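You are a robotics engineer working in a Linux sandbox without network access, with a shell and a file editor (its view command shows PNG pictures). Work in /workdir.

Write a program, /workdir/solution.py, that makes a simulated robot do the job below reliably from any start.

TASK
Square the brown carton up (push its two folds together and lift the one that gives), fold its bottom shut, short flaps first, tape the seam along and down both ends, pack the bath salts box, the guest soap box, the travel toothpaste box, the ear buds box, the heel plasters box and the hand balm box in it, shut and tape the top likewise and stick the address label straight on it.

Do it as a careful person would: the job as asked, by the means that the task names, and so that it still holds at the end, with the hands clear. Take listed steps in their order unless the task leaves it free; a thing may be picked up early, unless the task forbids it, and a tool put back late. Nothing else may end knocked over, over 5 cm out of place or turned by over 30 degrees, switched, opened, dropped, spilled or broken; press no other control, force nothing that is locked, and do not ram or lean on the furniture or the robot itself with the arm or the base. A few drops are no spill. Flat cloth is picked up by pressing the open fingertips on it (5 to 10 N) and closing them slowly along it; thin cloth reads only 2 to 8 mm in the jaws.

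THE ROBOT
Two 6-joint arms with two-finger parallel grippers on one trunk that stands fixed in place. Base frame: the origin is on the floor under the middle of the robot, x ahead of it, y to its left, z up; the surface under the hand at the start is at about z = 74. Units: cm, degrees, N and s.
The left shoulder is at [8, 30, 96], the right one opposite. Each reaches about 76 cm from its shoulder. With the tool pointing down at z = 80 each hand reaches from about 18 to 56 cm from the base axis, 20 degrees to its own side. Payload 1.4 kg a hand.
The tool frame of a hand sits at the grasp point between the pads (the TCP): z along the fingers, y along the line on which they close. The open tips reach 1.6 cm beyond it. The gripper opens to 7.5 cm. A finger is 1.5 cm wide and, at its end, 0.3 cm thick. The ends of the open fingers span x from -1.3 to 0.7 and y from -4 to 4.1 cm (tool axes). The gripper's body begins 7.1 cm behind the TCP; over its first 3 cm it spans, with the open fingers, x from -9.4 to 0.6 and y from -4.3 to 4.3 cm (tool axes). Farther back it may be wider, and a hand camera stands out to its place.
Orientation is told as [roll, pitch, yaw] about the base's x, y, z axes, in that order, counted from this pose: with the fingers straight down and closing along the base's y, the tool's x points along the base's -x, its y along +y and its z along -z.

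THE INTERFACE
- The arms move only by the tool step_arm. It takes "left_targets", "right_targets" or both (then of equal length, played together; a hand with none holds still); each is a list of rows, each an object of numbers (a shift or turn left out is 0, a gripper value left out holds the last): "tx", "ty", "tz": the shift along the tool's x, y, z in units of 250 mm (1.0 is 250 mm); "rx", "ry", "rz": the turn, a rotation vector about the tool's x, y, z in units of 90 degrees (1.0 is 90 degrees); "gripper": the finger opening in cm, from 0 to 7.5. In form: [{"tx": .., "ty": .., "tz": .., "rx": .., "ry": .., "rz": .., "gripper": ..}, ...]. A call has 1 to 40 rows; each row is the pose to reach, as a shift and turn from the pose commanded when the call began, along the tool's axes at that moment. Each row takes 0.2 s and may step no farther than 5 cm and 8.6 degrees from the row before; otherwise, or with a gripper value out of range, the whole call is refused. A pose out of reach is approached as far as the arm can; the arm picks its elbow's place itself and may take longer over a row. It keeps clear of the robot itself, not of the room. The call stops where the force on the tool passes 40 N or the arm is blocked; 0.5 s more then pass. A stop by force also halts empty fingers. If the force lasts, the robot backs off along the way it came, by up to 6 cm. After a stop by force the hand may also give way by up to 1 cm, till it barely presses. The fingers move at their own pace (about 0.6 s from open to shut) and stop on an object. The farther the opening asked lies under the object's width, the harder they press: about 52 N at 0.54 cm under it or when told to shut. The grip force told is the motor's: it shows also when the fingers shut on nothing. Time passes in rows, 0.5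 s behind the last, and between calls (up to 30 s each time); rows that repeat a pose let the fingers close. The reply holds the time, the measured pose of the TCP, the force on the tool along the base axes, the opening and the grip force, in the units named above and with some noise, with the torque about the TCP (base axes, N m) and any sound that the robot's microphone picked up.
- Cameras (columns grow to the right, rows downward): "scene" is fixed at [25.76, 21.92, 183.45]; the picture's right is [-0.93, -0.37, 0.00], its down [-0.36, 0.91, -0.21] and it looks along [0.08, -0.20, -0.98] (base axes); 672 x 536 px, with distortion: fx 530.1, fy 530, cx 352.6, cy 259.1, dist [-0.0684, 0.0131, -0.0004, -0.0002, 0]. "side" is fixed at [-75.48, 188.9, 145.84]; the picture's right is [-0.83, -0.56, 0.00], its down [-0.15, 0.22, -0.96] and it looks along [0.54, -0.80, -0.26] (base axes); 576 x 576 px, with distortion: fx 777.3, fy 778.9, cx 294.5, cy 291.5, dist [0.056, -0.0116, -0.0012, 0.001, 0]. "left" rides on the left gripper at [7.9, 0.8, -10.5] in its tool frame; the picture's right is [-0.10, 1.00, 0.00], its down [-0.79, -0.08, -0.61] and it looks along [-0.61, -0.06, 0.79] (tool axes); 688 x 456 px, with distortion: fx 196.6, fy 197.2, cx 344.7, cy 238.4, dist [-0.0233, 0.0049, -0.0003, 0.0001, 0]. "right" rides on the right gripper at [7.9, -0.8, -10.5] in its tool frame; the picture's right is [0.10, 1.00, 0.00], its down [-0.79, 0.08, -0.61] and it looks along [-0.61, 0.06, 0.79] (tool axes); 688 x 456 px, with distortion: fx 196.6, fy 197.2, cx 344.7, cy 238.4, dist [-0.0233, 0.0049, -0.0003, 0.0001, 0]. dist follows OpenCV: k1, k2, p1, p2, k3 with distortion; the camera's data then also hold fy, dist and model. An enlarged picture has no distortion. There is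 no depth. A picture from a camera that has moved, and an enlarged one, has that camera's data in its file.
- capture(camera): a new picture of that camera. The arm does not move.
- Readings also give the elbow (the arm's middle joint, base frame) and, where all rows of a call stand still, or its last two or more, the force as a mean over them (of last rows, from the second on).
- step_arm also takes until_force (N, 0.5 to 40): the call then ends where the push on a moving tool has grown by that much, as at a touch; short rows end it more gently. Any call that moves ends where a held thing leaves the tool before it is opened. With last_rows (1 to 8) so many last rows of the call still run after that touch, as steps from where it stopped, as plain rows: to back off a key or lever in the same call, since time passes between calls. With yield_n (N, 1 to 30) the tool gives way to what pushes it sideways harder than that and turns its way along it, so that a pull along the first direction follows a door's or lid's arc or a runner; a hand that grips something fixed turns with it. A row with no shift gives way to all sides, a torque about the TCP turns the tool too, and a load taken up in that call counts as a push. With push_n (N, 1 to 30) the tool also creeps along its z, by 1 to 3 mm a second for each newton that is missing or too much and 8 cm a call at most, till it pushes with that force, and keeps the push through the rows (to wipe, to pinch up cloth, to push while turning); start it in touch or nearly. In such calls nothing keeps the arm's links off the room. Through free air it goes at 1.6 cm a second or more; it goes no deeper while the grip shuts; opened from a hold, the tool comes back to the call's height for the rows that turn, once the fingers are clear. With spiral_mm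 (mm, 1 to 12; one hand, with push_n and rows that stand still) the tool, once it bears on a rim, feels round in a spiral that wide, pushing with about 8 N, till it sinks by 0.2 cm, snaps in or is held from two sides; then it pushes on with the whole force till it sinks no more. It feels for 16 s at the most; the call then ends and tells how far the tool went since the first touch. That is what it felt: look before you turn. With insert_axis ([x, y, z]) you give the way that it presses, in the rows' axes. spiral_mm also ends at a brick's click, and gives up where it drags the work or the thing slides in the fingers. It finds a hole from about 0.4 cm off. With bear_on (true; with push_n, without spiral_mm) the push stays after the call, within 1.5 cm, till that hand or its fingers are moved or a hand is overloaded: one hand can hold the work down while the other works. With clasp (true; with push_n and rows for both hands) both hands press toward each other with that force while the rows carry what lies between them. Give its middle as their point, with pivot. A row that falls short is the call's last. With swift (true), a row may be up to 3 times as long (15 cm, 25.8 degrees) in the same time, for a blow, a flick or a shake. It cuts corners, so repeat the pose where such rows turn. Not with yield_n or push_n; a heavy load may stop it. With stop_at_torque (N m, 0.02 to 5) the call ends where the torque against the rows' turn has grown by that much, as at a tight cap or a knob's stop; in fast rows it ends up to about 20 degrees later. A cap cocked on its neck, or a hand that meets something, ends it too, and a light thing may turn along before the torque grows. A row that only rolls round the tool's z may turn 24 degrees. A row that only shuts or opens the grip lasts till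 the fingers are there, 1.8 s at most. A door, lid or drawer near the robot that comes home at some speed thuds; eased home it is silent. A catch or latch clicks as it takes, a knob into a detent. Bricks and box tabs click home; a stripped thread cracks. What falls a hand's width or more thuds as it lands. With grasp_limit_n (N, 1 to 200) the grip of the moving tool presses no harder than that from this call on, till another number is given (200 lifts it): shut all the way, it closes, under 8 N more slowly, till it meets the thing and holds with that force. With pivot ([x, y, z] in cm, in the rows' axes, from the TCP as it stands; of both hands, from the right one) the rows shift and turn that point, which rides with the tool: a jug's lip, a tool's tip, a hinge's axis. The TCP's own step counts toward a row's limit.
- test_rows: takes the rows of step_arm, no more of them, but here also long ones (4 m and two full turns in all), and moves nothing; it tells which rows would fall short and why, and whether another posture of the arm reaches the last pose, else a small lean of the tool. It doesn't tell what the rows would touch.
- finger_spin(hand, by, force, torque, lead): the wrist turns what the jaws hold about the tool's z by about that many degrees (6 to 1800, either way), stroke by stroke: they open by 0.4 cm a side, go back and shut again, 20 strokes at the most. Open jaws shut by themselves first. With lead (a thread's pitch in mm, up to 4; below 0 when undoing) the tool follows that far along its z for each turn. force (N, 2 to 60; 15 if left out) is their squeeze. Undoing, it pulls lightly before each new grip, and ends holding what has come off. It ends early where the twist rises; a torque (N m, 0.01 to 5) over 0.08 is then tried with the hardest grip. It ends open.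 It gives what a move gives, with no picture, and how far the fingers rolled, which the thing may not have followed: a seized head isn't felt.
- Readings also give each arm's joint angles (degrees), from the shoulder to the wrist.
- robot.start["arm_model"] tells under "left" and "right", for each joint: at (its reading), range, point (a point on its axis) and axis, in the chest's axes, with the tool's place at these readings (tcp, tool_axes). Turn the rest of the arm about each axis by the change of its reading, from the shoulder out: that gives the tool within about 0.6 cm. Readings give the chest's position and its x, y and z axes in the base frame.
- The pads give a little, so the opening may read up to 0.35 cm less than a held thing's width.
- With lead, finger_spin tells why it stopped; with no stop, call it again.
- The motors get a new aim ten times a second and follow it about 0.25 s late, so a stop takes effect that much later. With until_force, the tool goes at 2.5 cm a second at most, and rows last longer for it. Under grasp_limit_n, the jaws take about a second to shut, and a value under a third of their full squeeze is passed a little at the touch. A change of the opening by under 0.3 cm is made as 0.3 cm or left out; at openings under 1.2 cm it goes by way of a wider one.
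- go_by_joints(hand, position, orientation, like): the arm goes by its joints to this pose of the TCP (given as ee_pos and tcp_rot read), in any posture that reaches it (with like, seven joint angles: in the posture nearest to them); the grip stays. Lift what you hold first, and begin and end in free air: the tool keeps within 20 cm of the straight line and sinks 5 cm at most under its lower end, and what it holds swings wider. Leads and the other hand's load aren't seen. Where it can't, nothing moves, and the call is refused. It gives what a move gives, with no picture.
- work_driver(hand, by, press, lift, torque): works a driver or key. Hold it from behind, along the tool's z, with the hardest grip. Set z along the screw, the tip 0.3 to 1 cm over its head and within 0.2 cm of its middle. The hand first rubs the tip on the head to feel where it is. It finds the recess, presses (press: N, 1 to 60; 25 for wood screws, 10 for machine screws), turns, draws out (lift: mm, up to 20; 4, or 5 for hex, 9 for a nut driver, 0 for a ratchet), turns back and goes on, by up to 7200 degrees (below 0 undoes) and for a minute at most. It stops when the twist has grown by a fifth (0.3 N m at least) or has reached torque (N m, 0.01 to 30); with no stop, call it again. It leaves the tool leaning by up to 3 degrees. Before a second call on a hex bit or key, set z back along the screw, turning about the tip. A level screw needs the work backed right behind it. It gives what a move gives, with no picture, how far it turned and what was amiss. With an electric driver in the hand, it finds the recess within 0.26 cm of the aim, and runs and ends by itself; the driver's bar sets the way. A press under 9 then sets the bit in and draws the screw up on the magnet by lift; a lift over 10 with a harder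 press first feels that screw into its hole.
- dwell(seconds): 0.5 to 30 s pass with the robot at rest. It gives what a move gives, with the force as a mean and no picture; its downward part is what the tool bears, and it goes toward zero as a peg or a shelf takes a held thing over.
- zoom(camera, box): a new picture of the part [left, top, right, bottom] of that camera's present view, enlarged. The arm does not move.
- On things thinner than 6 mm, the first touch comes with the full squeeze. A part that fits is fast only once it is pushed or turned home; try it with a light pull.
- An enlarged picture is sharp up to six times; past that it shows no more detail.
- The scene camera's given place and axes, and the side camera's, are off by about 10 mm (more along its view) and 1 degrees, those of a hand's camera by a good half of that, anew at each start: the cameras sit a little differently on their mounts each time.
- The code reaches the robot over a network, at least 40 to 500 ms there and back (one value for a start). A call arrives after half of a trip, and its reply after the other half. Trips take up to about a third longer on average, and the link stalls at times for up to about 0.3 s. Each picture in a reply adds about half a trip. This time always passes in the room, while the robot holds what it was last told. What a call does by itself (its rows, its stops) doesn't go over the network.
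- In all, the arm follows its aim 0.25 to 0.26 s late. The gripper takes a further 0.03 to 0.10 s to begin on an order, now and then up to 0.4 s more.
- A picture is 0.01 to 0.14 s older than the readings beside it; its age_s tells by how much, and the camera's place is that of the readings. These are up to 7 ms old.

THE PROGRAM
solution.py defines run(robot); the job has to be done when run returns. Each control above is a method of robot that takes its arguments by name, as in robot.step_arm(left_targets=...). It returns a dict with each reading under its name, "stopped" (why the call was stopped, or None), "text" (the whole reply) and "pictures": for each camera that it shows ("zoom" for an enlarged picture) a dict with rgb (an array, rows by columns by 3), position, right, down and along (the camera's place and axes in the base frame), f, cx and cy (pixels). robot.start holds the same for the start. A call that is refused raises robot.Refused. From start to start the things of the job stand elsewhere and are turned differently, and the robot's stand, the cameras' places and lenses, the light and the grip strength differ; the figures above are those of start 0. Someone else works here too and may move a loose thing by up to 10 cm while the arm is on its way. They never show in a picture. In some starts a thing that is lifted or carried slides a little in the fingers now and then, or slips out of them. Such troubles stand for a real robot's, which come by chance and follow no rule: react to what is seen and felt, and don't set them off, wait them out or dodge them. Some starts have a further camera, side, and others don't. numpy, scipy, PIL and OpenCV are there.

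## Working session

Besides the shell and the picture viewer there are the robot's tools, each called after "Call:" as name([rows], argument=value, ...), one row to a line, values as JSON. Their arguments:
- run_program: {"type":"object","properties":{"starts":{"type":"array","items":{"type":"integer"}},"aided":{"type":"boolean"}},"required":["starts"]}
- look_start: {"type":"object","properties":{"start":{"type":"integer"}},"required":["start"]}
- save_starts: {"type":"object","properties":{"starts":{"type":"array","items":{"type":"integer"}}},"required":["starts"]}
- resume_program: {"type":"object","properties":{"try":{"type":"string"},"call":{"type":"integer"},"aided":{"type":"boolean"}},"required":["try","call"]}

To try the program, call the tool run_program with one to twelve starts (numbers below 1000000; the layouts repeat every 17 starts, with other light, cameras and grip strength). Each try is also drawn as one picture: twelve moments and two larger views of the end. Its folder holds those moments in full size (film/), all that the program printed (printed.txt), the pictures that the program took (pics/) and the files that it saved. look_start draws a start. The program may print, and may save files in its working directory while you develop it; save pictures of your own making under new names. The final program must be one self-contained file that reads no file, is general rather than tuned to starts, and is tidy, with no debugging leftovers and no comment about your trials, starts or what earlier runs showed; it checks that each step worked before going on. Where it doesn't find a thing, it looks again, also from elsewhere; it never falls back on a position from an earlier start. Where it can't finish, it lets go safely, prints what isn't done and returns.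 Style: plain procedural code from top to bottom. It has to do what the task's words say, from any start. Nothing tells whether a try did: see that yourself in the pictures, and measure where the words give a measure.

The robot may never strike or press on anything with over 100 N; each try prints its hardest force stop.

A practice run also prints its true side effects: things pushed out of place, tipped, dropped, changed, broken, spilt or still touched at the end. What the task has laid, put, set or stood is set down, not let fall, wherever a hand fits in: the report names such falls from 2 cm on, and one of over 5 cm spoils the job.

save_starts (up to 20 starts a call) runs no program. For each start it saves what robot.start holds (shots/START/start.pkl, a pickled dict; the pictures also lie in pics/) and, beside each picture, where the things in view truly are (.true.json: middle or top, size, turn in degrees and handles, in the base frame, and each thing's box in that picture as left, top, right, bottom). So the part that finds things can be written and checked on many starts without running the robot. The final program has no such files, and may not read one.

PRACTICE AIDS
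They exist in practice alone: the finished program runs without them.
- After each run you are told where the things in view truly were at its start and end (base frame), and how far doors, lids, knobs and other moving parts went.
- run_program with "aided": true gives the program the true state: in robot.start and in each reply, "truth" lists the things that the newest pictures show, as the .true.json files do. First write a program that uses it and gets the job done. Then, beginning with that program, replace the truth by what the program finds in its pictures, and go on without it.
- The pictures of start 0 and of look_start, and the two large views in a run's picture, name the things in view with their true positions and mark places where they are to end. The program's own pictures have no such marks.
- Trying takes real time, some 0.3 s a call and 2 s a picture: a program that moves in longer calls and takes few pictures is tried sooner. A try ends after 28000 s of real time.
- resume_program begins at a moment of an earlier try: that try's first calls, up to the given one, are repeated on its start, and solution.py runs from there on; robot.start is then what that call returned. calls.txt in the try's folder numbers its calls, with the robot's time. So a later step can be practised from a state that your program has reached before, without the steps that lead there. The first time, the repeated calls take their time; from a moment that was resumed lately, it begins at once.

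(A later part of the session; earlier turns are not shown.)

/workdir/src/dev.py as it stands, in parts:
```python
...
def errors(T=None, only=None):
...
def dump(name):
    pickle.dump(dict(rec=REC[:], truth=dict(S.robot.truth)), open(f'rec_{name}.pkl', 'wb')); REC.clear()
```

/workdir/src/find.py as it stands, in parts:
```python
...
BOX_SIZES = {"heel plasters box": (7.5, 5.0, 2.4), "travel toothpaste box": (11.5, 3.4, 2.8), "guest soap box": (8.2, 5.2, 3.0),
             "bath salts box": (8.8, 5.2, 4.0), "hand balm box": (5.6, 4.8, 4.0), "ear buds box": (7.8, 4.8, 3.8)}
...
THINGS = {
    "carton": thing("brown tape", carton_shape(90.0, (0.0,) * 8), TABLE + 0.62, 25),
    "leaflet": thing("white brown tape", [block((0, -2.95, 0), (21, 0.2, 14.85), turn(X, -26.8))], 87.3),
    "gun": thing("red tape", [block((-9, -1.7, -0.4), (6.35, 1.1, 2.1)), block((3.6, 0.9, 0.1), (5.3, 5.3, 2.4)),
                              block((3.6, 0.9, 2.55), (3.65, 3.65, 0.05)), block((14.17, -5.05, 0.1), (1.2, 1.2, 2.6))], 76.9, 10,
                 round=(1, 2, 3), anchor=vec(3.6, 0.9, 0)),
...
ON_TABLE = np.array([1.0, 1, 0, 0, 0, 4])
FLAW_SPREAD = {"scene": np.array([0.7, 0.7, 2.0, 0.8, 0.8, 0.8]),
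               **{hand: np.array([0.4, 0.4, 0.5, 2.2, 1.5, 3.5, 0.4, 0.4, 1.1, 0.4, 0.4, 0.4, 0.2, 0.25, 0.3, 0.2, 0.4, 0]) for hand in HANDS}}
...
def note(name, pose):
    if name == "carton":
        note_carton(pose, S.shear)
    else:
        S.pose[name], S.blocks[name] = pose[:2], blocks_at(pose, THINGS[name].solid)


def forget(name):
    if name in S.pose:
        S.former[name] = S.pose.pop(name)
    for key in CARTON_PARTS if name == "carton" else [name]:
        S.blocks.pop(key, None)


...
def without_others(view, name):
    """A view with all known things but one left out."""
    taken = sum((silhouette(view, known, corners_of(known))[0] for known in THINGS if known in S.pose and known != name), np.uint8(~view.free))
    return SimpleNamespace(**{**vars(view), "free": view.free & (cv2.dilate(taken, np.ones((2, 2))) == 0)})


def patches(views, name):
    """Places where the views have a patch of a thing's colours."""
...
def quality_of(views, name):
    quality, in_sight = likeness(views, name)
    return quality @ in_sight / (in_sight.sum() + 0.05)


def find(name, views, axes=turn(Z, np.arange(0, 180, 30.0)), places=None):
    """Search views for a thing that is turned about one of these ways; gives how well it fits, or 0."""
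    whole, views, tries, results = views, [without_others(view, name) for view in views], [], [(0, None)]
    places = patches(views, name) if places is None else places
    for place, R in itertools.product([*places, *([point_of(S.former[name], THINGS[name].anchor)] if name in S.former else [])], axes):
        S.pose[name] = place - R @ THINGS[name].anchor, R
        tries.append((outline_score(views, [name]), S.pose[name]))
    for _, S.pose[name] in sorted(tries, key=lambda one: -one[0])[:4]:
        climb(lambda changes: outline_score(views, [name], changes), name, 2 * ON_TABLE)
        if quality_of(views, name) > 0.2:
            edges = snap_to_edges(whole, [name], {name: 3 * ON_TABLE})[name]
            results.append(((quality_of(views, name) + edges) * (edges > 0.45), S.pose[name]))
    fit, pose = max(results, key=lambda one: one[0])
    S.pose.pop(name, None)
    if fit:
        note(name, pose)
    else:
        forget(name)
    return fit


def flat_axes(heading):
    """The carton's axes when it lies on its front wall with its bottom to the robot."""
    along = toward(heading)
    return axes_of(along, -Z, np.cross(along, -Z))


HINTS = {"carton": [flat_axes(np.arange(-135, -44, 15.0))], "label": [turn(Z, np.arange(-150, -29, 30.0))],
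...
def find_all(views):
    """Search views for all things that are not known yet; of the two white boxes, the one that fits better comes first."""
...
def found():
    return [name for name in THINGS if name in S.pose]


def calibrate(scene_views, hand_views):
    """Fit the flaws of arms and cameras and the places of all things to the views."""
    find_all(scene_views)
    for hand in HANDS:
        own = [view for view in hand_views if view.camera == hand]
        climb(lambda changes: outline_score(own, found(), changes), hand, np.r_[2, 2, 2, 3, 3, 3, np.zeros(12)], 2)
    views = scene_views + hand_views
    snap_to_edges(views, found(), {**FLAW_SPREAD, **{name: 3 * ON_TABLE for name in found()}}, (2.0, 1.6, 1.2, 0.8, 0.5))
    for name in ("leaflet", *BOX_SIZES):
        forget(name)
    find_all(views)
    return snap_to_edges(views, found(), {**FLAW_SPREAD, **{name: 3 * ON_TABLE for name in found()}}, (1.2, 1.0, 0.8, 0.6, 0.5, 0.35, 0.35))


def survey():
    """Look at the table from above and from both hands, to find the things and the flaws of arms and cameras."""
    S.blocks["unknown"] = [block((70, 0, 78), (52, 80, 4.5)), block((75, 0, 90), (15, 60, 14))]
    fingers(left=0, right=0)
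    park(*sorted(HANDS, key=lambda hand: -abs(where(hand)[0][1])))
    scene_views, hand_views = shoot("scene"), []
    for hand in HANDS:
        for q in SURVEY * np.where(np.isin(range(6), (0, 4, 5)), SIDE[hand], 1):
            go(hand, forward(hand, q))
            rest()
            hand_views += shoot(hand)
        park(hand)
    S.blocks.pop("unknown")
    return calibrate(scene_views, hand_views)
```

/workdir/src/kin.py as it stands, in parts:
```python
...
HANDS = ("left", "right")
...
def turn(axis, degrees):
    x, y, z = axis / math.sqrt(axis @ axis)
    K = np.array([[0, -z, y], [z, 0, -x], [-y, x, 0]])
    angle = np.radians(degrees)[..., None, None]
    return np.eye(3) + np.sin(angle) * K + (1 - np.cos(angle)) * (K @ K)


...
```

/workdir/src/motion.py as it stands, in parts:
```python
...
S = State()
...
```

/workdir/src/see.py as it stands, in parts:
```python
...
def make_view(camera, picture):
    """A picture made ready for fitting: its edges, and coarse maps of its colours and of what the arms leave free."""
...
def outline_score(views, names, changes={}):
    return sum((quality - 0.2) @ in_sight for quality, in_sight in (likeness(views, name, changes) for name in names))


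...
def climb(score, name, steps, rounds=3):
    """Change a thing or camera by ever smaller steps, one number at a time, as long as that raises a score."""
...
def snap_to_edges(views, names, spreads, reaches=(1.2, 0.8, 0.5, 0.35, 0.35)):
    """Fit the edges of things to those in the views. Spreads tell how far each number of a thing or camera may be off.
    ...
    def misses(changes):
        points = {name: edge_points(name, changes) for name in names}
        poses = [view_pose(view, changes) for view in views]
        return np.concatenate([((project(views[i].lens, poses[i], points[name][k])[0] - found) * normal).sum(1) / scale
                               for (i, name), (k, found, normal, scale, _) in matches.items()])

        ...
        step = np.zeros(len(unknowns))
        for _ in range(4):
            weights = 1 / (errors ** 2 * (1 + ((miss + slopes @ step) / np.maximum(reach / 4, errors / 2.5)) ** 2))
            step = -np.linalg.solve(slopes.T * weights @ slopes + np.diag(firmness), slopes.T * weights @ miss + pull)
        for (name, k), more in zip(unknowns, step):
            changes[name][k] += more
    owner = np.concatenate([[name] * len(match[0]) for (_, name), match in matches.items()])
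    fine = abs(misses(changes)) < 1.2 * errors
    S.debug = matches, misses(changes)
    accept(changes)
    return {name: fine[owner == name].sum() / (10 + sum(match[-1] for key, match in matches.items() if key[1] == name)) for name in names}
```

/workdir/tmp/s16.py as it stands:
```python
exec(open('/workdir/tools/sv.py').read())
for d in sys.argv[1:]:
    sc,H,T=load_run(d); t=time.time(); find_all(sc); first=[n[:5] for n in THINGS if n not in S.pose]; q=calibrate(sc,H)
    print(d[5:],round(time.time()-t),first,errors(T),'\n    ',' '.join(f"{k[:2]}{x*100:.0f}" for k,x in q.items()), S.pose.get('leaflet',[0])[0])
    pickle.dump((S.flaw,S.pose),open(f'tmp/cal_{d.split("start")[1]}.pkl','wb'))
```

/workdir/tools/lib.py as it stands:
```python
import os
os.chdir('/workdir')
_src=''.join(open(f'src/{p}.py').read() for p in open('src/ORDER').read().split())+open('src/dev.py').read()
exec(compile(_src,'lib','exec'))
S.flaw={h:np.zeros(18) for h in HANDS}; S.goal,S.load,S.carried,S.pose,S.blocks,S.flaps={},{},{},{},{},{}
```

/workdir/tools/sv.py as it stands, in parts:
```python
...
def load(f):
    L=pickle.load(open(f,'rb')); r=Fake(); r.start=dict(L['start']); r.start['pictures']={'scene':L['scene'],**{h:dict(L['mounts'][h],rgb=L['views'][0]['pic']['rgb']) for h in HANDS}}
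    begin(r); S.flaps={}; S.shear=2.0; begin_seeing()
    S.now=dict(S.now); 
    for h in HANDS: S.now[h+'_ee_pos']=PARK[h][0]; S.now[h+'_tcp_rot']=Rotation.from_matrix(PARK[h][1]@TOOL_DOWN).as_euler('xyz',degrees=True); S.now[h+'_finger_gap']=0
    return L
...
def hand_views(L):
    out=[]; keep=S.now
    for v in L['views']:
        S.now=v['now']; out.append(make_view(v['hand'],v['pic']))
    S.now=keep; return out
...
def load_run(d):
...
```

```bash
cd /workdir && python3 - <<'E'
s=open('src/find.py').read()
a=s.index('def find(name'); b=s.index('def flat_axes')
s=s[:a]+'''def find(name, views, axes=turn(Z, np.arange(0, 180, 30.0)), places=None):
    """Search views for a thing that is turned about one of these ways; gives how well it fits, or 0."""
    whole, views, tries, results = views, [without_others(view, name) for view in views], [], [(0, None)]
    for place, R in itertools.product(patches(views, name) if places is None else places, axes):
        S.pose[name] = place - R @ THINGS[name].anchor, R
        tries.append((outline_score(views, [name]), S.pose[name]))
    starts = []
    for _, S.pose[name] in sorted(tries, key=lambda one: -one[0])[:4]:
        climb(lambda changes: outline_score(views, [name], changes), name, 2 * ON_TABLE)
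        starts.append(S.pose[name])
    if name in S.former:
        starts += [(S.former[name][0], turn(Z, by) @ S.former[name][1]) for by in ((0, 90) if name in BOX_SIZES else (0,))]
    for S.pose[name] in starts:
        if quality_of(views, name) > 0.2:
            edges = snap_to_edges(whole, [name], {name: 3 * ON_TABLE}, (1.5, 1.2, 0.8, 0.5, 0.35, 0.35))[name]
            fit = quality_of(views, name) + 2 * edges
            results.append((fit * (fit > 1.3), S.pose[name]))
    fit, pose = max(results, key=lambda one: one[0])
    S.pose.pop(name, None)
    if fit:
        note(name, pose)
    else:
        forget(name)
    return fit


'''+s[b:]
a=s.index('def calibrate'); b=s.index('def survey')
s=s[:a]+'''def calibrate(scene_views, hand_views):
    """Fit the flaws of arms and cameras and the places of all things to the views; gives the things that fit badly or are missing."""
    def fit_all(*reaches):
        return snap_to_edges(views, found(), {**FLAW_SPREAD, **{name: 3 * ON_TABLE for name in found()}}, reaches)

    views = scene_views + hand_views
    find_all(scene_views)
    if len(found()) < 3:
        return list(THINGS)
    for hand in HANDS:
        own = [view for view in hand_views if view.camera == hand]
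        climb(lambda changes: outline_score(own, found(), changes), hand, np.r_[2, 2, 2, 3, 3, 3, np.zeros(12)], 2)
    shares = fit_all(2.0, 1.6, 1.2, 0.8, 0.5)
    doubtful = ["hand balm box"] + [name for name in THINGS if shares.get(name, 0) < 0.7]
    for _ in range(3):
        for name in doubtful:
            forget(name)
        find_all(views)
        shares = fit_all(1.2, 1.0, 0.8, 0.6, 0.5, 0.35, 0.35)
        doubtful = [name for name in THINGS if shares.get(name, 0) < 0.6]
        if not doubtful:
            break
    S.shares = shares
    return doubtful


'''+s[b:]
open('src/find.py','w').write(s)
s=open('src/see.py').read()
s=s.replace("    S.debug = matches, misses(changes)\n","")
open('src/see.py','w').write(s)
open('tmp/s16.py','w').write('''exec(open('/workdir/tools/sv.py').read())
for d in sys.argv[1:]:
    t=time.time()
    if '077' in d:
        L=load(d+'/survey.pkl'); sc=[make_view('scene',L['scene'])]; H=hand_views(L); T=L['truth']
    else: sc,H,T=load_run(d)
    bad=calibrate(sc,H); q=S.shares
    print(d[5:],round(time.time()-t),bad,errors(T),'\\n    ',' '.join(f"{k[:2]}{x*100:.0f}" for k,x in q.items()), S.pose.get('leaflet',[0])[0],flush=True)
    pickle.dump((S.flaw,S.pose),open(f'tmp/cal_{d.split("start")[1]}.pkl','wb'))
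''')
E
export OMP_NUM_THREADS=1 OPENBLAS_NUM_THREADS=1
(python3 tmp/s16.py runs/078_start{9,11,13,1,2,3} runs/077_start{0,4,5} > tmp/o1.txt 2>&1 &) ; python3 tmp/s16.py runs/078_start{15,16,6,7,8} runs/077_start{10,12,14} > tmp/o2.txt 2>&1; sleep 25; cat tmp/o1.txt tmp/o2.txt
```

```text
078_start9 20 [] bath  0.0,0.3,1|carto 0.2,0.2,-0|ear b 0.2,0.1,-1|guest 0.2,0.2,-0|hand  0.2,-0.1,1|heel  0.1,0.2,-0|label 0.2,0.4,1|trave -0.0,0.4,1 
     ca92 le88 gu75 la95 he95 tr88 gu83 ba88 ha89 ea85 [ 84.95 -14.85  87.3 ]
078_start11 10 [] bath  0.1,0.4,-0|carto 0.1,0.1,0|ear b 0.1,0.2,-0|guest 0.1,0.3,-0|hand  0.2,0.1,0|heel  0.1,0.3,-0|label 0.0,0.3,1|trave 0.0,0.3,0 
     ca94 le85 gu73 la93 he89 tr87 gu93 ba91 ha91 ea87 [77.35  9.2  87.3 ]
078_start13 24 [] bath  0.0,0.1,0|carto -0.0,-0.1,0|ear b 0.1,-0.2,-1|guest 0.0,-0.0,0|hand  -0.1,-0.2,1|heel  0.1,0.1,-1|label 0.2,0.1,-0|trave 0.1,-0.0,0 
     ca95 le89 gu79 la92 he87 tr79 gu88 ba87 ha88 ea89 [ 85.64 -15.77  87.3 ]
078_start1 11 [] bath  0.1,-0.1,-1|carto 0.1,-0.3,0|ear b 0.1,-0.1,-0|guest 0.1,-0.1,-0|hand  0.1,-0.4,-1|heel  0.1,-0.2,0|label -0.0,-0.1,0|trave 0.1,-0.1,0 
     ca91 le83 gu74 la96 he90 tr77 gu88 ba86 ha86 ea86 [88.19 -4.76 87.3 ]
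078_start2 10 [] bath  -0.0,-0.0,-1|carto -0.1,-0.2,0|ear b 0.1,-0.4,-0|guest 0.0,-0.1,0|hand  -0.1,-0.3,0|heel  0.0,-0.1,-0|label 0.0,-0.1,-1|trave 0.1,-0.2,-0 
     ca93 le88 gu80 la97 he91 tr77 gu91 ba82 ha92 ea82 [ 83.69 -14.75  87.3 ]
078_start3 10 [] bath  0.0,0.2,0|carto 0.1,0.2,-0|ear b 0.1,0.2,1|guest -0.0,0.2,1|hand  0.0,0.1,-1|heel  0.0,0.2,0|label 0.3,0.3,-0|trave 0.1,0.2,-0 
     ca93 le90 gu75 la91 he95 tr80 gu82 ba90 ha91 ea91 [86.95 -6.55 87.3 ]
077_start0 10 [] bath  0.1,0.1,-0|carto 0.2,-0.0,0|ear b 0.1,0.0,1|guest 0.1,0.1,-0|gun 0.2,-0.1,0|hand  -0.0,-0.1,0|heel  0.1,0.1,-0|label 0.2,0.2,1|trave 0.1,0.0,-0 
     ca95 le90 gu76 la93 he81 tr87 gu93 ba88 ha93 ea89 [81.57 -6.23 87.3 ]
077_start4 10 [] bath  0.1,0.3,0|carto 0.2,0.1,-0|ear b 0.2,-0.0,-0|guest 0.1,0.2,-0|gun 0.1,0.1,-2|hand  0.1,-0.1,0|heel  0.2,0.1,0|label 0.3,0.2,0|trave 0.3,0.1,-0 
     ca94 le88 gu83 la87 he93 tr92 gu88 ba89 ha94 ea89 [86.55  3.89 87.3 ]
077_start5 10 [] bath  -0.1,0.3,1|carto -0.1,0.1,-0|ear b 0.1,-0.0,-0|guest -0.0,0.2,0|gun 0.2,0.2,-1|hand  0.1,0.0,-0|heel  -0.1,0.4,1|label 0.0,0.2,0|trave 0.0,0.2,0 
     ca91 le92 gu81 la96 he86 tr78 gu92 ba91 ha89 ea87 [ 88.54 -10.71  87.3 ]
078_start15 12 [] bath  0.3,0.1,-0|carto 0.1,0.1,-0|ear b 0.2,-0.0,-1|guest 0.2,0.2,-0|gun 0.1,-0.1,-0|hand  0.1,-0.1,1|heel  0.2,0.3,-0|label 0.4,0.1,-0|trave 0.3,0.2,-0 
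     ca87 le80 gu75 la95 he86 tr80 gu88 ba82 ha84 ea84 [84.74  0.8  87.3 ]
078_start16 15 [] bath  0.1,-0.1,1|carto 0.1,-0.1,-0|ear b 0.2,-0.2,-1|guest 0.1,-0.0,0|gun 0.1,-0.4,1|hand  0.1,-0.3,-0|heel  0.1,-0.0,-0|label 0.1,-0.0,-0|trave 0.2,-0.0,0 
     ca95 le83 gu77 la89 he86 tr91 gu87 ba87 ha93 ea89 [71.66  2.73 87.3 ]
078_start6 10 [] bath  0.2,0.0,-0|carto 0.0,-0.0,-0|ear b 0.1,-0.2,1|guest 0.1,-0.0,-0|hand  -0.1,-0.1,0|heel  0.2,-0.1,0|label 0.3,-0.0,-0|trave 0.2,-0.1,-1 
     ca92 le88 gu83 la96 he87 tr92 gu93 ba88 ha87 ea87 [92.07 -0.84 87.3 ]
078_start7 15 [] bath  -0.2,0.6,-0|carto -0.0,0.3,0|ear b 0.1,0.3,1|guest -0.2,0.5,-1|gun 0.1,0.2,0|hand  0.0,0.3,1|heel  -0.1,0.4,1|label -0.2,0.6,1|trave -0.1,0.4,0 
     ca95 le89 gu74 la93 he87 tr77 gu84 ba82 ha88 ea85 [80.48  0.42 87.3 ]
078_start8 10 [] bath  0.2,0.1,0|carto 0.1,0.1,-0|ear b 0.3,-0.2,-0|guest 0.2,0.3,0|hand  0.1,-0.1,0|heel  0.3,-0.0,-0|label 0.2,0.2,-0|trave 0.2,0.1,1 
     ca92 le82 gu83 la93 he91 tr92 gu93 ba89 ha90 ea81 [ 88.38 -11.51  87.3 ]
077_start10 10 [] bath  0.2,0.3,-0|carto 0.2,0.0,0|ear b 0.2,-0.1,-0|guest 0.1,0.2,0|gun 0.2,-0.1,-1|hand  0.1,-0.2,1|heel  -0.1,0.3,-1|label 0.2,0.2,1|leafl 0.8,0.1,0|trave 0.2,0.1,0 
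     ca90 le75 gu70 la85 he82 tr74 gu85 ba69 ha76 ea84 [72.63 -1.25 87.3 ]
077_start12 9 [] bath  -0.1,0.1,-0|carto -0.1,0.0,0|ear b 0.0,0.1,0|guest -0.1,0.3,-1|gun 0.0,-0.0,0|hand  0.1,-0.0,-1|heel  -0.1,0.1,0|label 0.0,0.4,1|trave 0.1,0.2,1 
     ca90 le85 gu76 la91 he91 tr87 gu85 ba86 ha90 ea86 [88.55  0.12 87.3 ]
077_start14 20 ['travel toothpaste box'] bath  0.1,-0.1,1|carto 0.0,-0.2,0|ear b 0.2,-0.2,1|guest 0.1,-0.2,0|gun 0.1,-0.1,-1|hand  0.1,-0.3,-0|heel  0.0,-0.1,-0|label 0.0,-0.1,0|trave 0.2,-0.1,0 
     ca90 le77 gu80 la92 he84 tr58 gu84 ba82 ha90 ea88 [87.48 -5.44 87.3 ]
```

```bash
cd /workdir && sed -i 's/shares.get(name, 0) < 0.6\]/shares.get(name, 0) < 0.55]/' src/find.py && cat src/fold.py src/turn.py
```

```text
# ---------------------------------------------------------------- folding flaps

TIP_BALL = vec(-0.2, 0, 1.1)
FORK, SPREAD = 3.5, 6.5
BREAK_ANGLES = (0, 15, 30, 45, 60, 75, 90)
BREAK_REACH = (6.0, 6.0, 6.2, 6.3, 6.0, 5.6, 5.3)
INTO_PINCH, OVER_FLAP = -1.2 * Z, 3.0 * Z


def with_tip(pose, push, tip=TIP_BALL):
    """The same pose, pushing with the fingertips."""
    return placed(point_of(pose, tip), pose[1], tip, push)


def facing(face):
    pair = SHORT_FACES if face in SHORT_FACES else LONG_FACES
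    return pair[face == pair[0]]


def outward(face):
    return S.pose["carton"][1] @ wall_frame(face, S.shear)[1]


def seam_direction():
    """The way that the tape runs: along the carton, from the robot's right to its left."""
    along = S.pose["carton"][1][:, 0]
    return along * np.sign(along[1])


def faces_for_hands(pair):
    """The face of a pair that lies on each hand's side."""
    left = max(pair, key=lambda face: outward(face)[1])
    return {"left": left, "right": facing(left)}


def note_flaps(pair, end, angle):
    S.flaps.update({(face, end): angle for face in pair})
    note_carton(S.pose["carton"], S.shear)


def flap_spot(face, end, angle, reach=None):
    """Where the middle of the fingertips lies when they touch a flap's outer face, and that face's normal."""
    pose = compose(S.pose["carton"], flap_frame(face, end, angle, S.shear))
    reach = np.interp(angle, BREAK_ANGLES, BREAK_REACH) if reach is None else reach
    return point_of(pose, vec(0, reach, 0.6 + WALL / 2)), pose[1][:, 2]


def folded_with(face, end):
    """A flap and those that it comes to lie on."""
    return [(face, end)] + [(short, end) for short in SHORT_FACES if face in LONG_FACES]


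def flap_blocks(face, end, angle):
    return blocks_at(S.pose["carton"], [flap_block(face, end, angle, S.shear)])


def touches(hand, spot, normal, touched, blocks, rival, R=ORIENTATIONS, opening=0.0):
    """All poses with the fingertips at a spot on some blocks' face, and their margins."""
    R = R[R[:, :, 2] @ normal < -0.25]
    poses = spot - R @ TIP_BALL, R
    return poses, np.minimum(margin(hand, poses, hand_balls(opening, 1.0), blocks, rival),
                             3 * clearance(moved(hand_balls(opening, -1.0), poses), touched))


def best_touch(hand, spot, normal, rival, R=ORIENTATIONS, opening=0.0):
    """The pose that presses most squarely on a spot of the carton and leaves room, and its margin."""
    poses, margins = touches(hand, spot, normal, room(), room(*CARTON_PARTS), rival, R, opening)
    margins = np.minimum(margins, slack(hand, shifted(poses, 3 * normal)) / 6)
    k = np.argmax(np.minimum(margins, 2.0) - poses[1][:, :, 2] @ normal)
    return pick(poses, k), margins[k]


def ghost(spot, out):
    """Balls about where a hand will be that reaches for a spot from outside and above."""
    return np.array([(*(spot + d * unit(out + 1.5 * Z)), d / 3) for d in (1, 4, 8, 12)])


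def push_flap(hand, face, end, path, tip, holding):
    """Fold a flap as hard as it takes, while the other hand backs the light carton."""
    helper, out = other(hand), outward(face)
    push, held = 4.0 if face in SHORT_FACES else 6.0, where(helper)[0]
    for pose, angle in zip(path[1:], BREAK_ANGLES[1:]):
        normal = flap_spot(face, end, angle)[1]
        for _ in range(4):
            move(**{hand: [with_tip(pose, -push * normal, tip)], helper: [with_tip(holding, push * (normal @ out) * out)]}, step=1.0)
            slid = (where(helper)[0] - held) @ out
            lag = (point_of(where(hand), tip) - point_of(pose, tip) - slid * out) @ normal + 0.08 * push
            push = np.clip(push + 1.8 * (lag - 0.4), 2.0, 18.0)
            if lag < 1.0:
                break


def fork_tip(flip):
    return vec(-0.2, flip * (FORK / 2 + 0.15), 1.3)


def fork_options(hand, face, end, angle, flip, rival, leans):
    """Poses in which the open fingers straddle a flap at this angle and the outer one's pad bears on it, and their margins."""
    slant, lean = grid(range(-60, 61, 6), leans)
    c, s = cos_sin(slant)
    R = S.pose["carton"][1] @ flap_frame(face, end, lean)[1] @ tool(vec(s, -c, 0), flip * Z)
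    spot, normal = flap_spot(face, end, angle)
    poses = spot - 0.3 * normal - R @ fork_tip(flip), R
    margins = margin(hand, poses, hand_balls(FORK), room(*folded_with(face, end)), rival)
    return poses, margins if angle else np.minimum(margins, slack(hand, shifted(poses, OVER_FLAP)) / 6 + 0.5)


def plan_fork(hand, face, end, rival, first=(0,), later=range(-40, 1, 8)):
    """The pinch of a flap, the poses that fold it with the outer finger, and their least margin."""
    plans = [smoothest(hand, [fork_options(hand, face, end, angle, flip, rival, later if angle else first) for angle in BREAK_ANGLES])
             for flip in (1, -1)]
    path, least = max(plans, key=lambda plan: plan[1])
    return shifted(path[0], (FORK / 2 - 0.15 - WALL / 2) * outward(face) + INTO_PINCH), path, least


def fork_flap(hand, face, end, path, holding):
    """Let go of a pinched flap and fold it."""
    fingers(**{hand: FORK})
    move(**{hand: path[:1]}, step=1.0)
    push_flap(hand, face, end, path, fork_tip(np.sign(path[0][1][:, 1] @ outward(face))), holding)


def plan_short_breaks(end):
    """The right hand's pinch of its short flap, each hand's poses that fold its flap, and the least margin."""
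    faces = faces_for_hands(SHORT_FACES)
    rival = ghost(flap_spot(faces["right"], end, 0)[0], np.zeros(3))
    pinch, paths, margins = {}, {}, {}
    for hand in ("left", "right", "left"):
        pinch[hand], paths[hand], margins[hand] = plan_fork(hand, faces[hand], end, rival)
        rival = body_balls(hand, pinch[hand], hand_balls(0))
    return pinch["right"], paths, min(margins.values())


def break_short_flaps(end):
    """Fold the short flaps for the first time: the left one while the right one is pinched, which keeps the
    carton square, and the right one while the left hand backs the end wall."""
    faces = faces_for_hands(SHORT_FACES)
    pinch, paths, least = plan_short_breaks(end)
    print("break short", least.round(1), *[desc(h, paths[h][k]) for h in HANDS for k in (0, -1)])
    stop, out = flap_spot(faces["left"], end, 0, -0.9)
    fingers(left=FORK, right=5)
    go("left", shifted(paths["left"][0], OVER_FLAP + out))
    go("right", shifted(pinch, OVER_FLAP - INTO_PINCH))
    move([shifted(paths["left"][0], out)], [pinch], step=1.0)
    fingers(5, right=0)
    fork_flap("left", faces["left"], end, paths["left"], pinch); fl('left')
    move(paths["left"][:2:-1] + [shifted(paths["left"][3], 3 * Z)], [pinch], step=1.5)
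    note_flaps([faces["left"]], end, 45.0)
    backing, also = best_touch("left", stop, out, np.vstack([body_balls("right", pose, hand_balls(FORK)) for pose in paths["right"]]))
    print("backing", also, desc("left", backing))
    fingers(left=0)
    go("left", shifted(backing, 2.5 * out))
    move([backing], step=0.8)
    fork_flap("right", faces["right"], end, paths["right"], backing); fl('right')
    move([backing, shifted(backing, 2.5 * out)], paths["right"][:2:-1] + [shifted(paths["right"][3], 3 * Z)], step=1.5)
    note_flaps([faces["right"]], end, 45.0)


OVERBEND = (20, 55, 90, 120, 148)


def plan_overbend(end):
    """For each hand the poses that press its short flap deep into the carton, and the least margin."""
    faces = faces_for_hands(SHORT_FACES)
    blocks = room(*[(face, end) for face in SHORT_FACES])
    rivals = [ghost(flap_spot(faces["right"], end, angle)[0], outward(faces["right"])) for angle in OVERBEND]
    paths, margins = {}, {}
    for hand in 2 * HANDS:
        face = faces[hand]
        paths[hand], margins[hand] = smoothest(hand, [
            touches(hand, *flap_spot(face, end, angle, 5.0 + (angle < 60)), flap_blocks(face, end, max(angle, 40)), blocks, rival)
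            for angle, rival in zip(OVERBEND, rivals)])
        rivals = [body_balls(hand, pose, hand_balls(0, 1.0)) for pose in paths[hand]]
    return paths, min(margins.values())


def overbend_short_flaps(end):
    """Press both short flaps in so far and so long that they spring back to about level."""
    faces = faces_for_hands(SHORT_FACES)
    paths, least = plan_overbend(end)
    print("overbend", least.round(1), *[desc(h, paths[h][k]) for h in HANDS for k in (0, -1)])
    fingers(left=0, right=0)
    for hand in HANDS:
        go(hand, paths[hand][0])
    move(**{hand: [with_tip(pose, -min(3, angle / 30) * flap_spot(faces[hand], end, angle)[1])
                   for pose, angle in zip(paths[hand], OVERBEND)] for hand in HANDS}, step=1.0)
    rest(20); fl("held")
    move(**{hand: paths[hand][::-1] for hand in HANDS}, step=1.5)
    note_flaps(SHORT_FACES, end, 90.0)


def side_touches(spot, normal, touched, blocks, rival):
    """The right hand touches a long side with both fingers, side by side, so that the carton cannot swivel."""
    R = aim(heading_of(seam_direction()) - 90, np.arange(30, 80, 5), np.zeros(10))
    return touches("right", spot, normal, touched, blocks, rival, R, SPREAD)


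def plan_long_breaks(end):
    """The left hand's pinch and poses for the far flap, the right one's for the near flap and wall, and the least margin."""
    faces = faces_for_hands(LONG_FACES)
    far, near = faces["left"], faces["right"]
    stop, out = flap_spot(near, end, 0, -0.8)
    pinch, far_path, least = plan_fork("left", far, end, ghost(stop, 3 * out))
    rival = body_balls("left", pinch, hand_balls(0))
    _, near_path, also = plan_fork("right", near, end, rival, (-16, -24, -32), (-16, -24, -32))
    blocks = room("walls", *folded_with(near, end))
    backing, third = smoothest("right", [side_touches(stop + d * out, out, room(), blocks, rival) for d in (2.5, 0)])
    return pinch, far_path, near_path, backing, min(least, also, third)


def break_long_flaps(end):
    """Fold each long flap down and hold it till its crease gives; they spring back about half way."""
    faces = faces_for_hands(LONG_FACES)
    pinch, far_path, near_path, backing, least = plan_long_breaks(end)
    print("break long", least.round(1), desc("left", pinch), desc("left", far_path[-1]), desc("right", near_path[0]), desc("right", near_path[-1]), desc("right", backing[1]))
    fingers(left=5, right=FORK)
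    go("left", shifted(pinch, OVER_FLAP - INTO_PINCH))
    go("right", shifted(near_path[0], OVER_FLAP + outward(faces["right"])))
    move([pinch], [shifted(near_path[0], outward(faces["right"]))], step=1.0)
    fingers(5, left=0)
    fork_flap("right", faces["right"], end, near_path, pinch)
    move([pinch], [with_tip(near_path[-1], -8 * Z)])
    rest(15)
    move(right=near_path[:0:-1], step=1.5); fl("back")
    note_flaps([faces["right"]], end, 53.0)
    fingers(right=SPREAD)
    go("right", backing[0])
    move(right=backing[1:], step=0.8)
    fork_flap("left", faces["left"], end, far_path[:5], backing[1])
    move([far_path[3], far_path[2], shifted(far_path[2], 4 * Z)], backing[::-1], step=1.5)
    note_flaps([faces["left"]], end, 37.0)


def drag_by_far_flap(end, target):
    """Pinch the far long flap and slide the carton to a pose."""
    start, far = S.pose["carton"], faces_for_hands(LONG_FACES)["left"]
    grips = compose(flap_frame(far, end, 0, S.shear), pinches(1.5))
    margins = np.minimum(margin("left", compose(start, grips), hand_balls(5), room((far, end))), slack("left", compose(target, grips)) / 6)
    grip = pick(grips, np.argmax(np.minimum(margins, slack("left", shifted(compose(start, grips), OVER_FLAP - INTO_PINCH)) / 6)))
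    fingers(left=5)
    go("left", shifted(compose(start, grip), OVER_FLAP - INTO_PINCH))
    move([compose(start, grip)], step=1.0)
    fingers(5, left=0)
    move([compose(between(start, target, t), grip) for t in np.linspace(0, 1, 5)], step=1.0, swing=3.0, hold=2)
    fingers(left=4)
    lift(OVER_FLAP - INTO_PINCH, "left")
    note_carton(target, S.shear)


def pinches(depth, alongs=(0.0,)):
    """Ways to pinch a flap, in its own frame: anywhere along it, slanted within its plane and either way round."""
    along, slant, flip = grid(alongs, range(-60, 61, 6), (1, -1))
    c, s = cos_sin(slant)
    return vec(along, FLAP - depth, 0), tool(vec(s, -c, 0), vec(0, 0, flip))


def carry_by_short_flaps(end, target):
    """Pinch both short flaps, set the carton down at a pose and pull it square."""
    faces = faces_for_hands(SHORT_FACES)
    start, grips, paths = S.pose["carton"], pinches(1.3), {}
    flaps = lambda hand, t: compose(between(start, target, t), flap_frame(faces[hand], end, 0, S.shear + t * (91 - S.shear)))
    for hand in HANDS:
        own = [one for name, blocks in carton_parts(S.flaps).items() if name != (faces[hand], end) for one in blocks]
        first = compose(flaps(hand, 0), grips)
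        margins = np.minimum.reduce([margin(hand, first, hand_balls(5), room((faces[hand], end))), slack(hand, shifted(first, OVER_FLAP - INTO_PINCH)) / 6,
                             margin(hand, compose(flaps(hand, 1), grips), hand_balls(3), room(*CARTON_PARTS) + blocks_at(target, own))])
        k = np.argmax(np.minimum(margins, 2.5) - abs(grips[1][:, 0, 2]))
        paths[hand] = [shifted(compose(flaps(hand, t), pick(grips, k)), 0.5 * Z * (0 < t < 1)) for t in np.linspace(0, 1, 7)]
    for hand in HANDS:
        go(hand, shifted(paths[hand][0], OVER_FLAP - INTO_PINCH))
    fingers(left=5, right=5)
    move(**{hand: paths[hand][:1] for hand in HANDS}, step=1.0)
    fingers(5, left=0, right=0)
    move(**paths, step=1.0, hold=2)
    fingers(left=4, right=4)
    lift(OVER_FLAP - INTO_PINCH, *HANDS)
    note_carton(target)


# ---------------------------------------------------------------- turning the carton over

def carton_blocks(pose, *without):
    return blocks_at(pose, [one for name, blocks in carton_parts(S.flaps, S.shear).items() if name not in without for one in blocks])


def lowest(pose):
    return min(centre[2] - abs(R[2]) @ half for centre, R, half in carton_blocks(pose))


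def tumble(start, angle, place, spin=0.0, clear=0.0):
    """The carton's poses as it is turned about its long axis on the table, while it slides to a place and spins about the vertical."""
    poses = []
    for t in np.linspace(0, 1, 1 + round(abs(angle) / 15)):
        pose = start[0] + t * (place - start[0]) * (1, 1, 0), turn(Z, t * spin) @ start[1] @ turn(X, t * angle)
        poses.append(shifted(pose, (TABLE + clear * (0 < t < 1) - lowest(pose)) * Z))
    return poses


def best_grip(hand, grips, poses, opening, touched):
    """Of some grips in the carton's frame the one that leaves most room through all its poses, and that margin."""
    margins = [margin(hand, compose(pose, grips), hand_balls(opening), room(*CARTON_PARTS)) for pose in poses]
    margins.append(2 * clearance(moved(hand_balls(opening, -0.5), compose(poses[0], grips)), carton_blocks(poses[0], *touched)))
    for pose in (poses[0], poses[-1]):
        place, R = compose(pose, grips)
        margins.append(slack(hand, (place - 4.5 * R[:, :, 2], R)) / 6)
    least = np.minimum.reduce(margins)
    k = np.argmax(np.minimum(least, 2.5) + 0.05 * np.mean(margins, 0))
    return pick(grips, k), least[k]


def backed_off(pose, by=4.5):
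    return shifted(pose[:2], -by * pose[1][:, 2])


def carry(hand, grip, poses):
    """Lead the pinched carton through its poses and let go of it."""
    move(**{hand: [compose(pose, grip) for pose in poses[1:]]}, step=1.2, swing=4.0, hold=2); fl('carried'); show('', [hand])
    fingers(**{hand: 3.0})
    note_carton(poses[-1], S.shear)


def lay_on_side(place, spin):
    """Pinch the far top flap by its end, past the short flap, and lay the carton on its near wall."""
    start, far = S.pose["carton"], faces_for_hands(LONG_FACES)["left"]
    poses = tumble(start, 90 if far == "back" else -90, place, spin, clear=0.2)
    inward = -seam_direction()
    pinch = point_of(compose(start, flap_frame(far, "top", 0, S.shear)), 3.2 * Y) - 10.3 * inward, aim(heading_of(inward), 50, 180)
    grip = compose(invert(start), pinch)
    spot = roller_spot(None, -1, ROLLER_RADIUS - 0.5) + 5 * outward(far)
    press, also = best_touch("left", spot, Z, body_balls("right", pinch, hand_balls(3.0)) + (0, 0, 0, 3))
    print("lay", also, desc("right", pinch), desc("right", compose(poses[-1], grip)), desc("left", press))
    fingers(right=3.0, left=0)
    go("right", shifted(pinch, -4.5 * inward + Z))
    go("left", shifted(press, 3 * Z))
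    move([press, with_tip(press, -22 * Z)], step=0.8); fl('pressed')
    move(right=[shifted(pinch, -2.5 * inward), with_tip(pinch, 6 * inward)], step=0.6, hold=2); fl('in'); show(); snap('a', start[0], 45)
    fingers(5, right=0)
    move([press], [pinch], step=0.8); fl('pinched'); show()
    lift(4 * Z, "left")
    park("left")
    carry("right", grip, poses); snap('b', start[0], 45)
    move(right=[backed_off(compose(poses[-1], grip), 5)], step=1.0)


def raise_carton(face, end, angle, place, spin=0.0):
    """Pinch the upper long flap of the lying carton and stand it up."""
    poses = tumble(S.pose["carton"], angle, place, spin, clear=0.2)
    grip, least = best_grip("left", compose(flap_frame(face, end, 0, S.shear), pinches(1.5, (-4, 0, 4))), poses, 4.0, [(face, end)])
    pinch = compose(poses[0], grip)
    print("raise", least, grip[0], desc("left", pinch), desc("left", compose(poses[-1], grip)))
    fingers(left=4.0)
    go("left", backed_off(pinch, 5.5))
    move([pinch], step=1.0)
    fingers(5, left=0)
    carry("left", grip, poses)
    lift(OVER_FLAP - INTO_PINCH, "left")


def slide_carton(target):
    """Pinch a long top flap and slide the carton to a pose."""
    poses = [between(S.pose["carton"], target, t)[:2] for t in np.linspace(0, 1, 5)]
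    plans = [(hand, *best_grip(hand, compose(flap_frame(face, "top", 0, S.shear), pinches(1.5, (-3, 0, 3))), poses, 4.0, [(face, "top")]))
             for hand in HANDS for face in LONG_FACES]
    hand, grip, least = max(plans, key=lambda plan: plan[2])
    pinch = compose(poses[0], grip)
    print("slide", hand, least, grip[0], desc(hand, pinch), desc(hand, compose(poses[-1], grip)))
    fingers(**{hand: 4.0})
    go(hand, backed_off(pinch, 4.5))
    move(**{hand: [pinch]}, step=1.0)
    fingers(5, **{hand: 0})
    carry(hand, grip, poses)
    move(**{hand: [backed_off(compose(poses[-1], grip))]})
```

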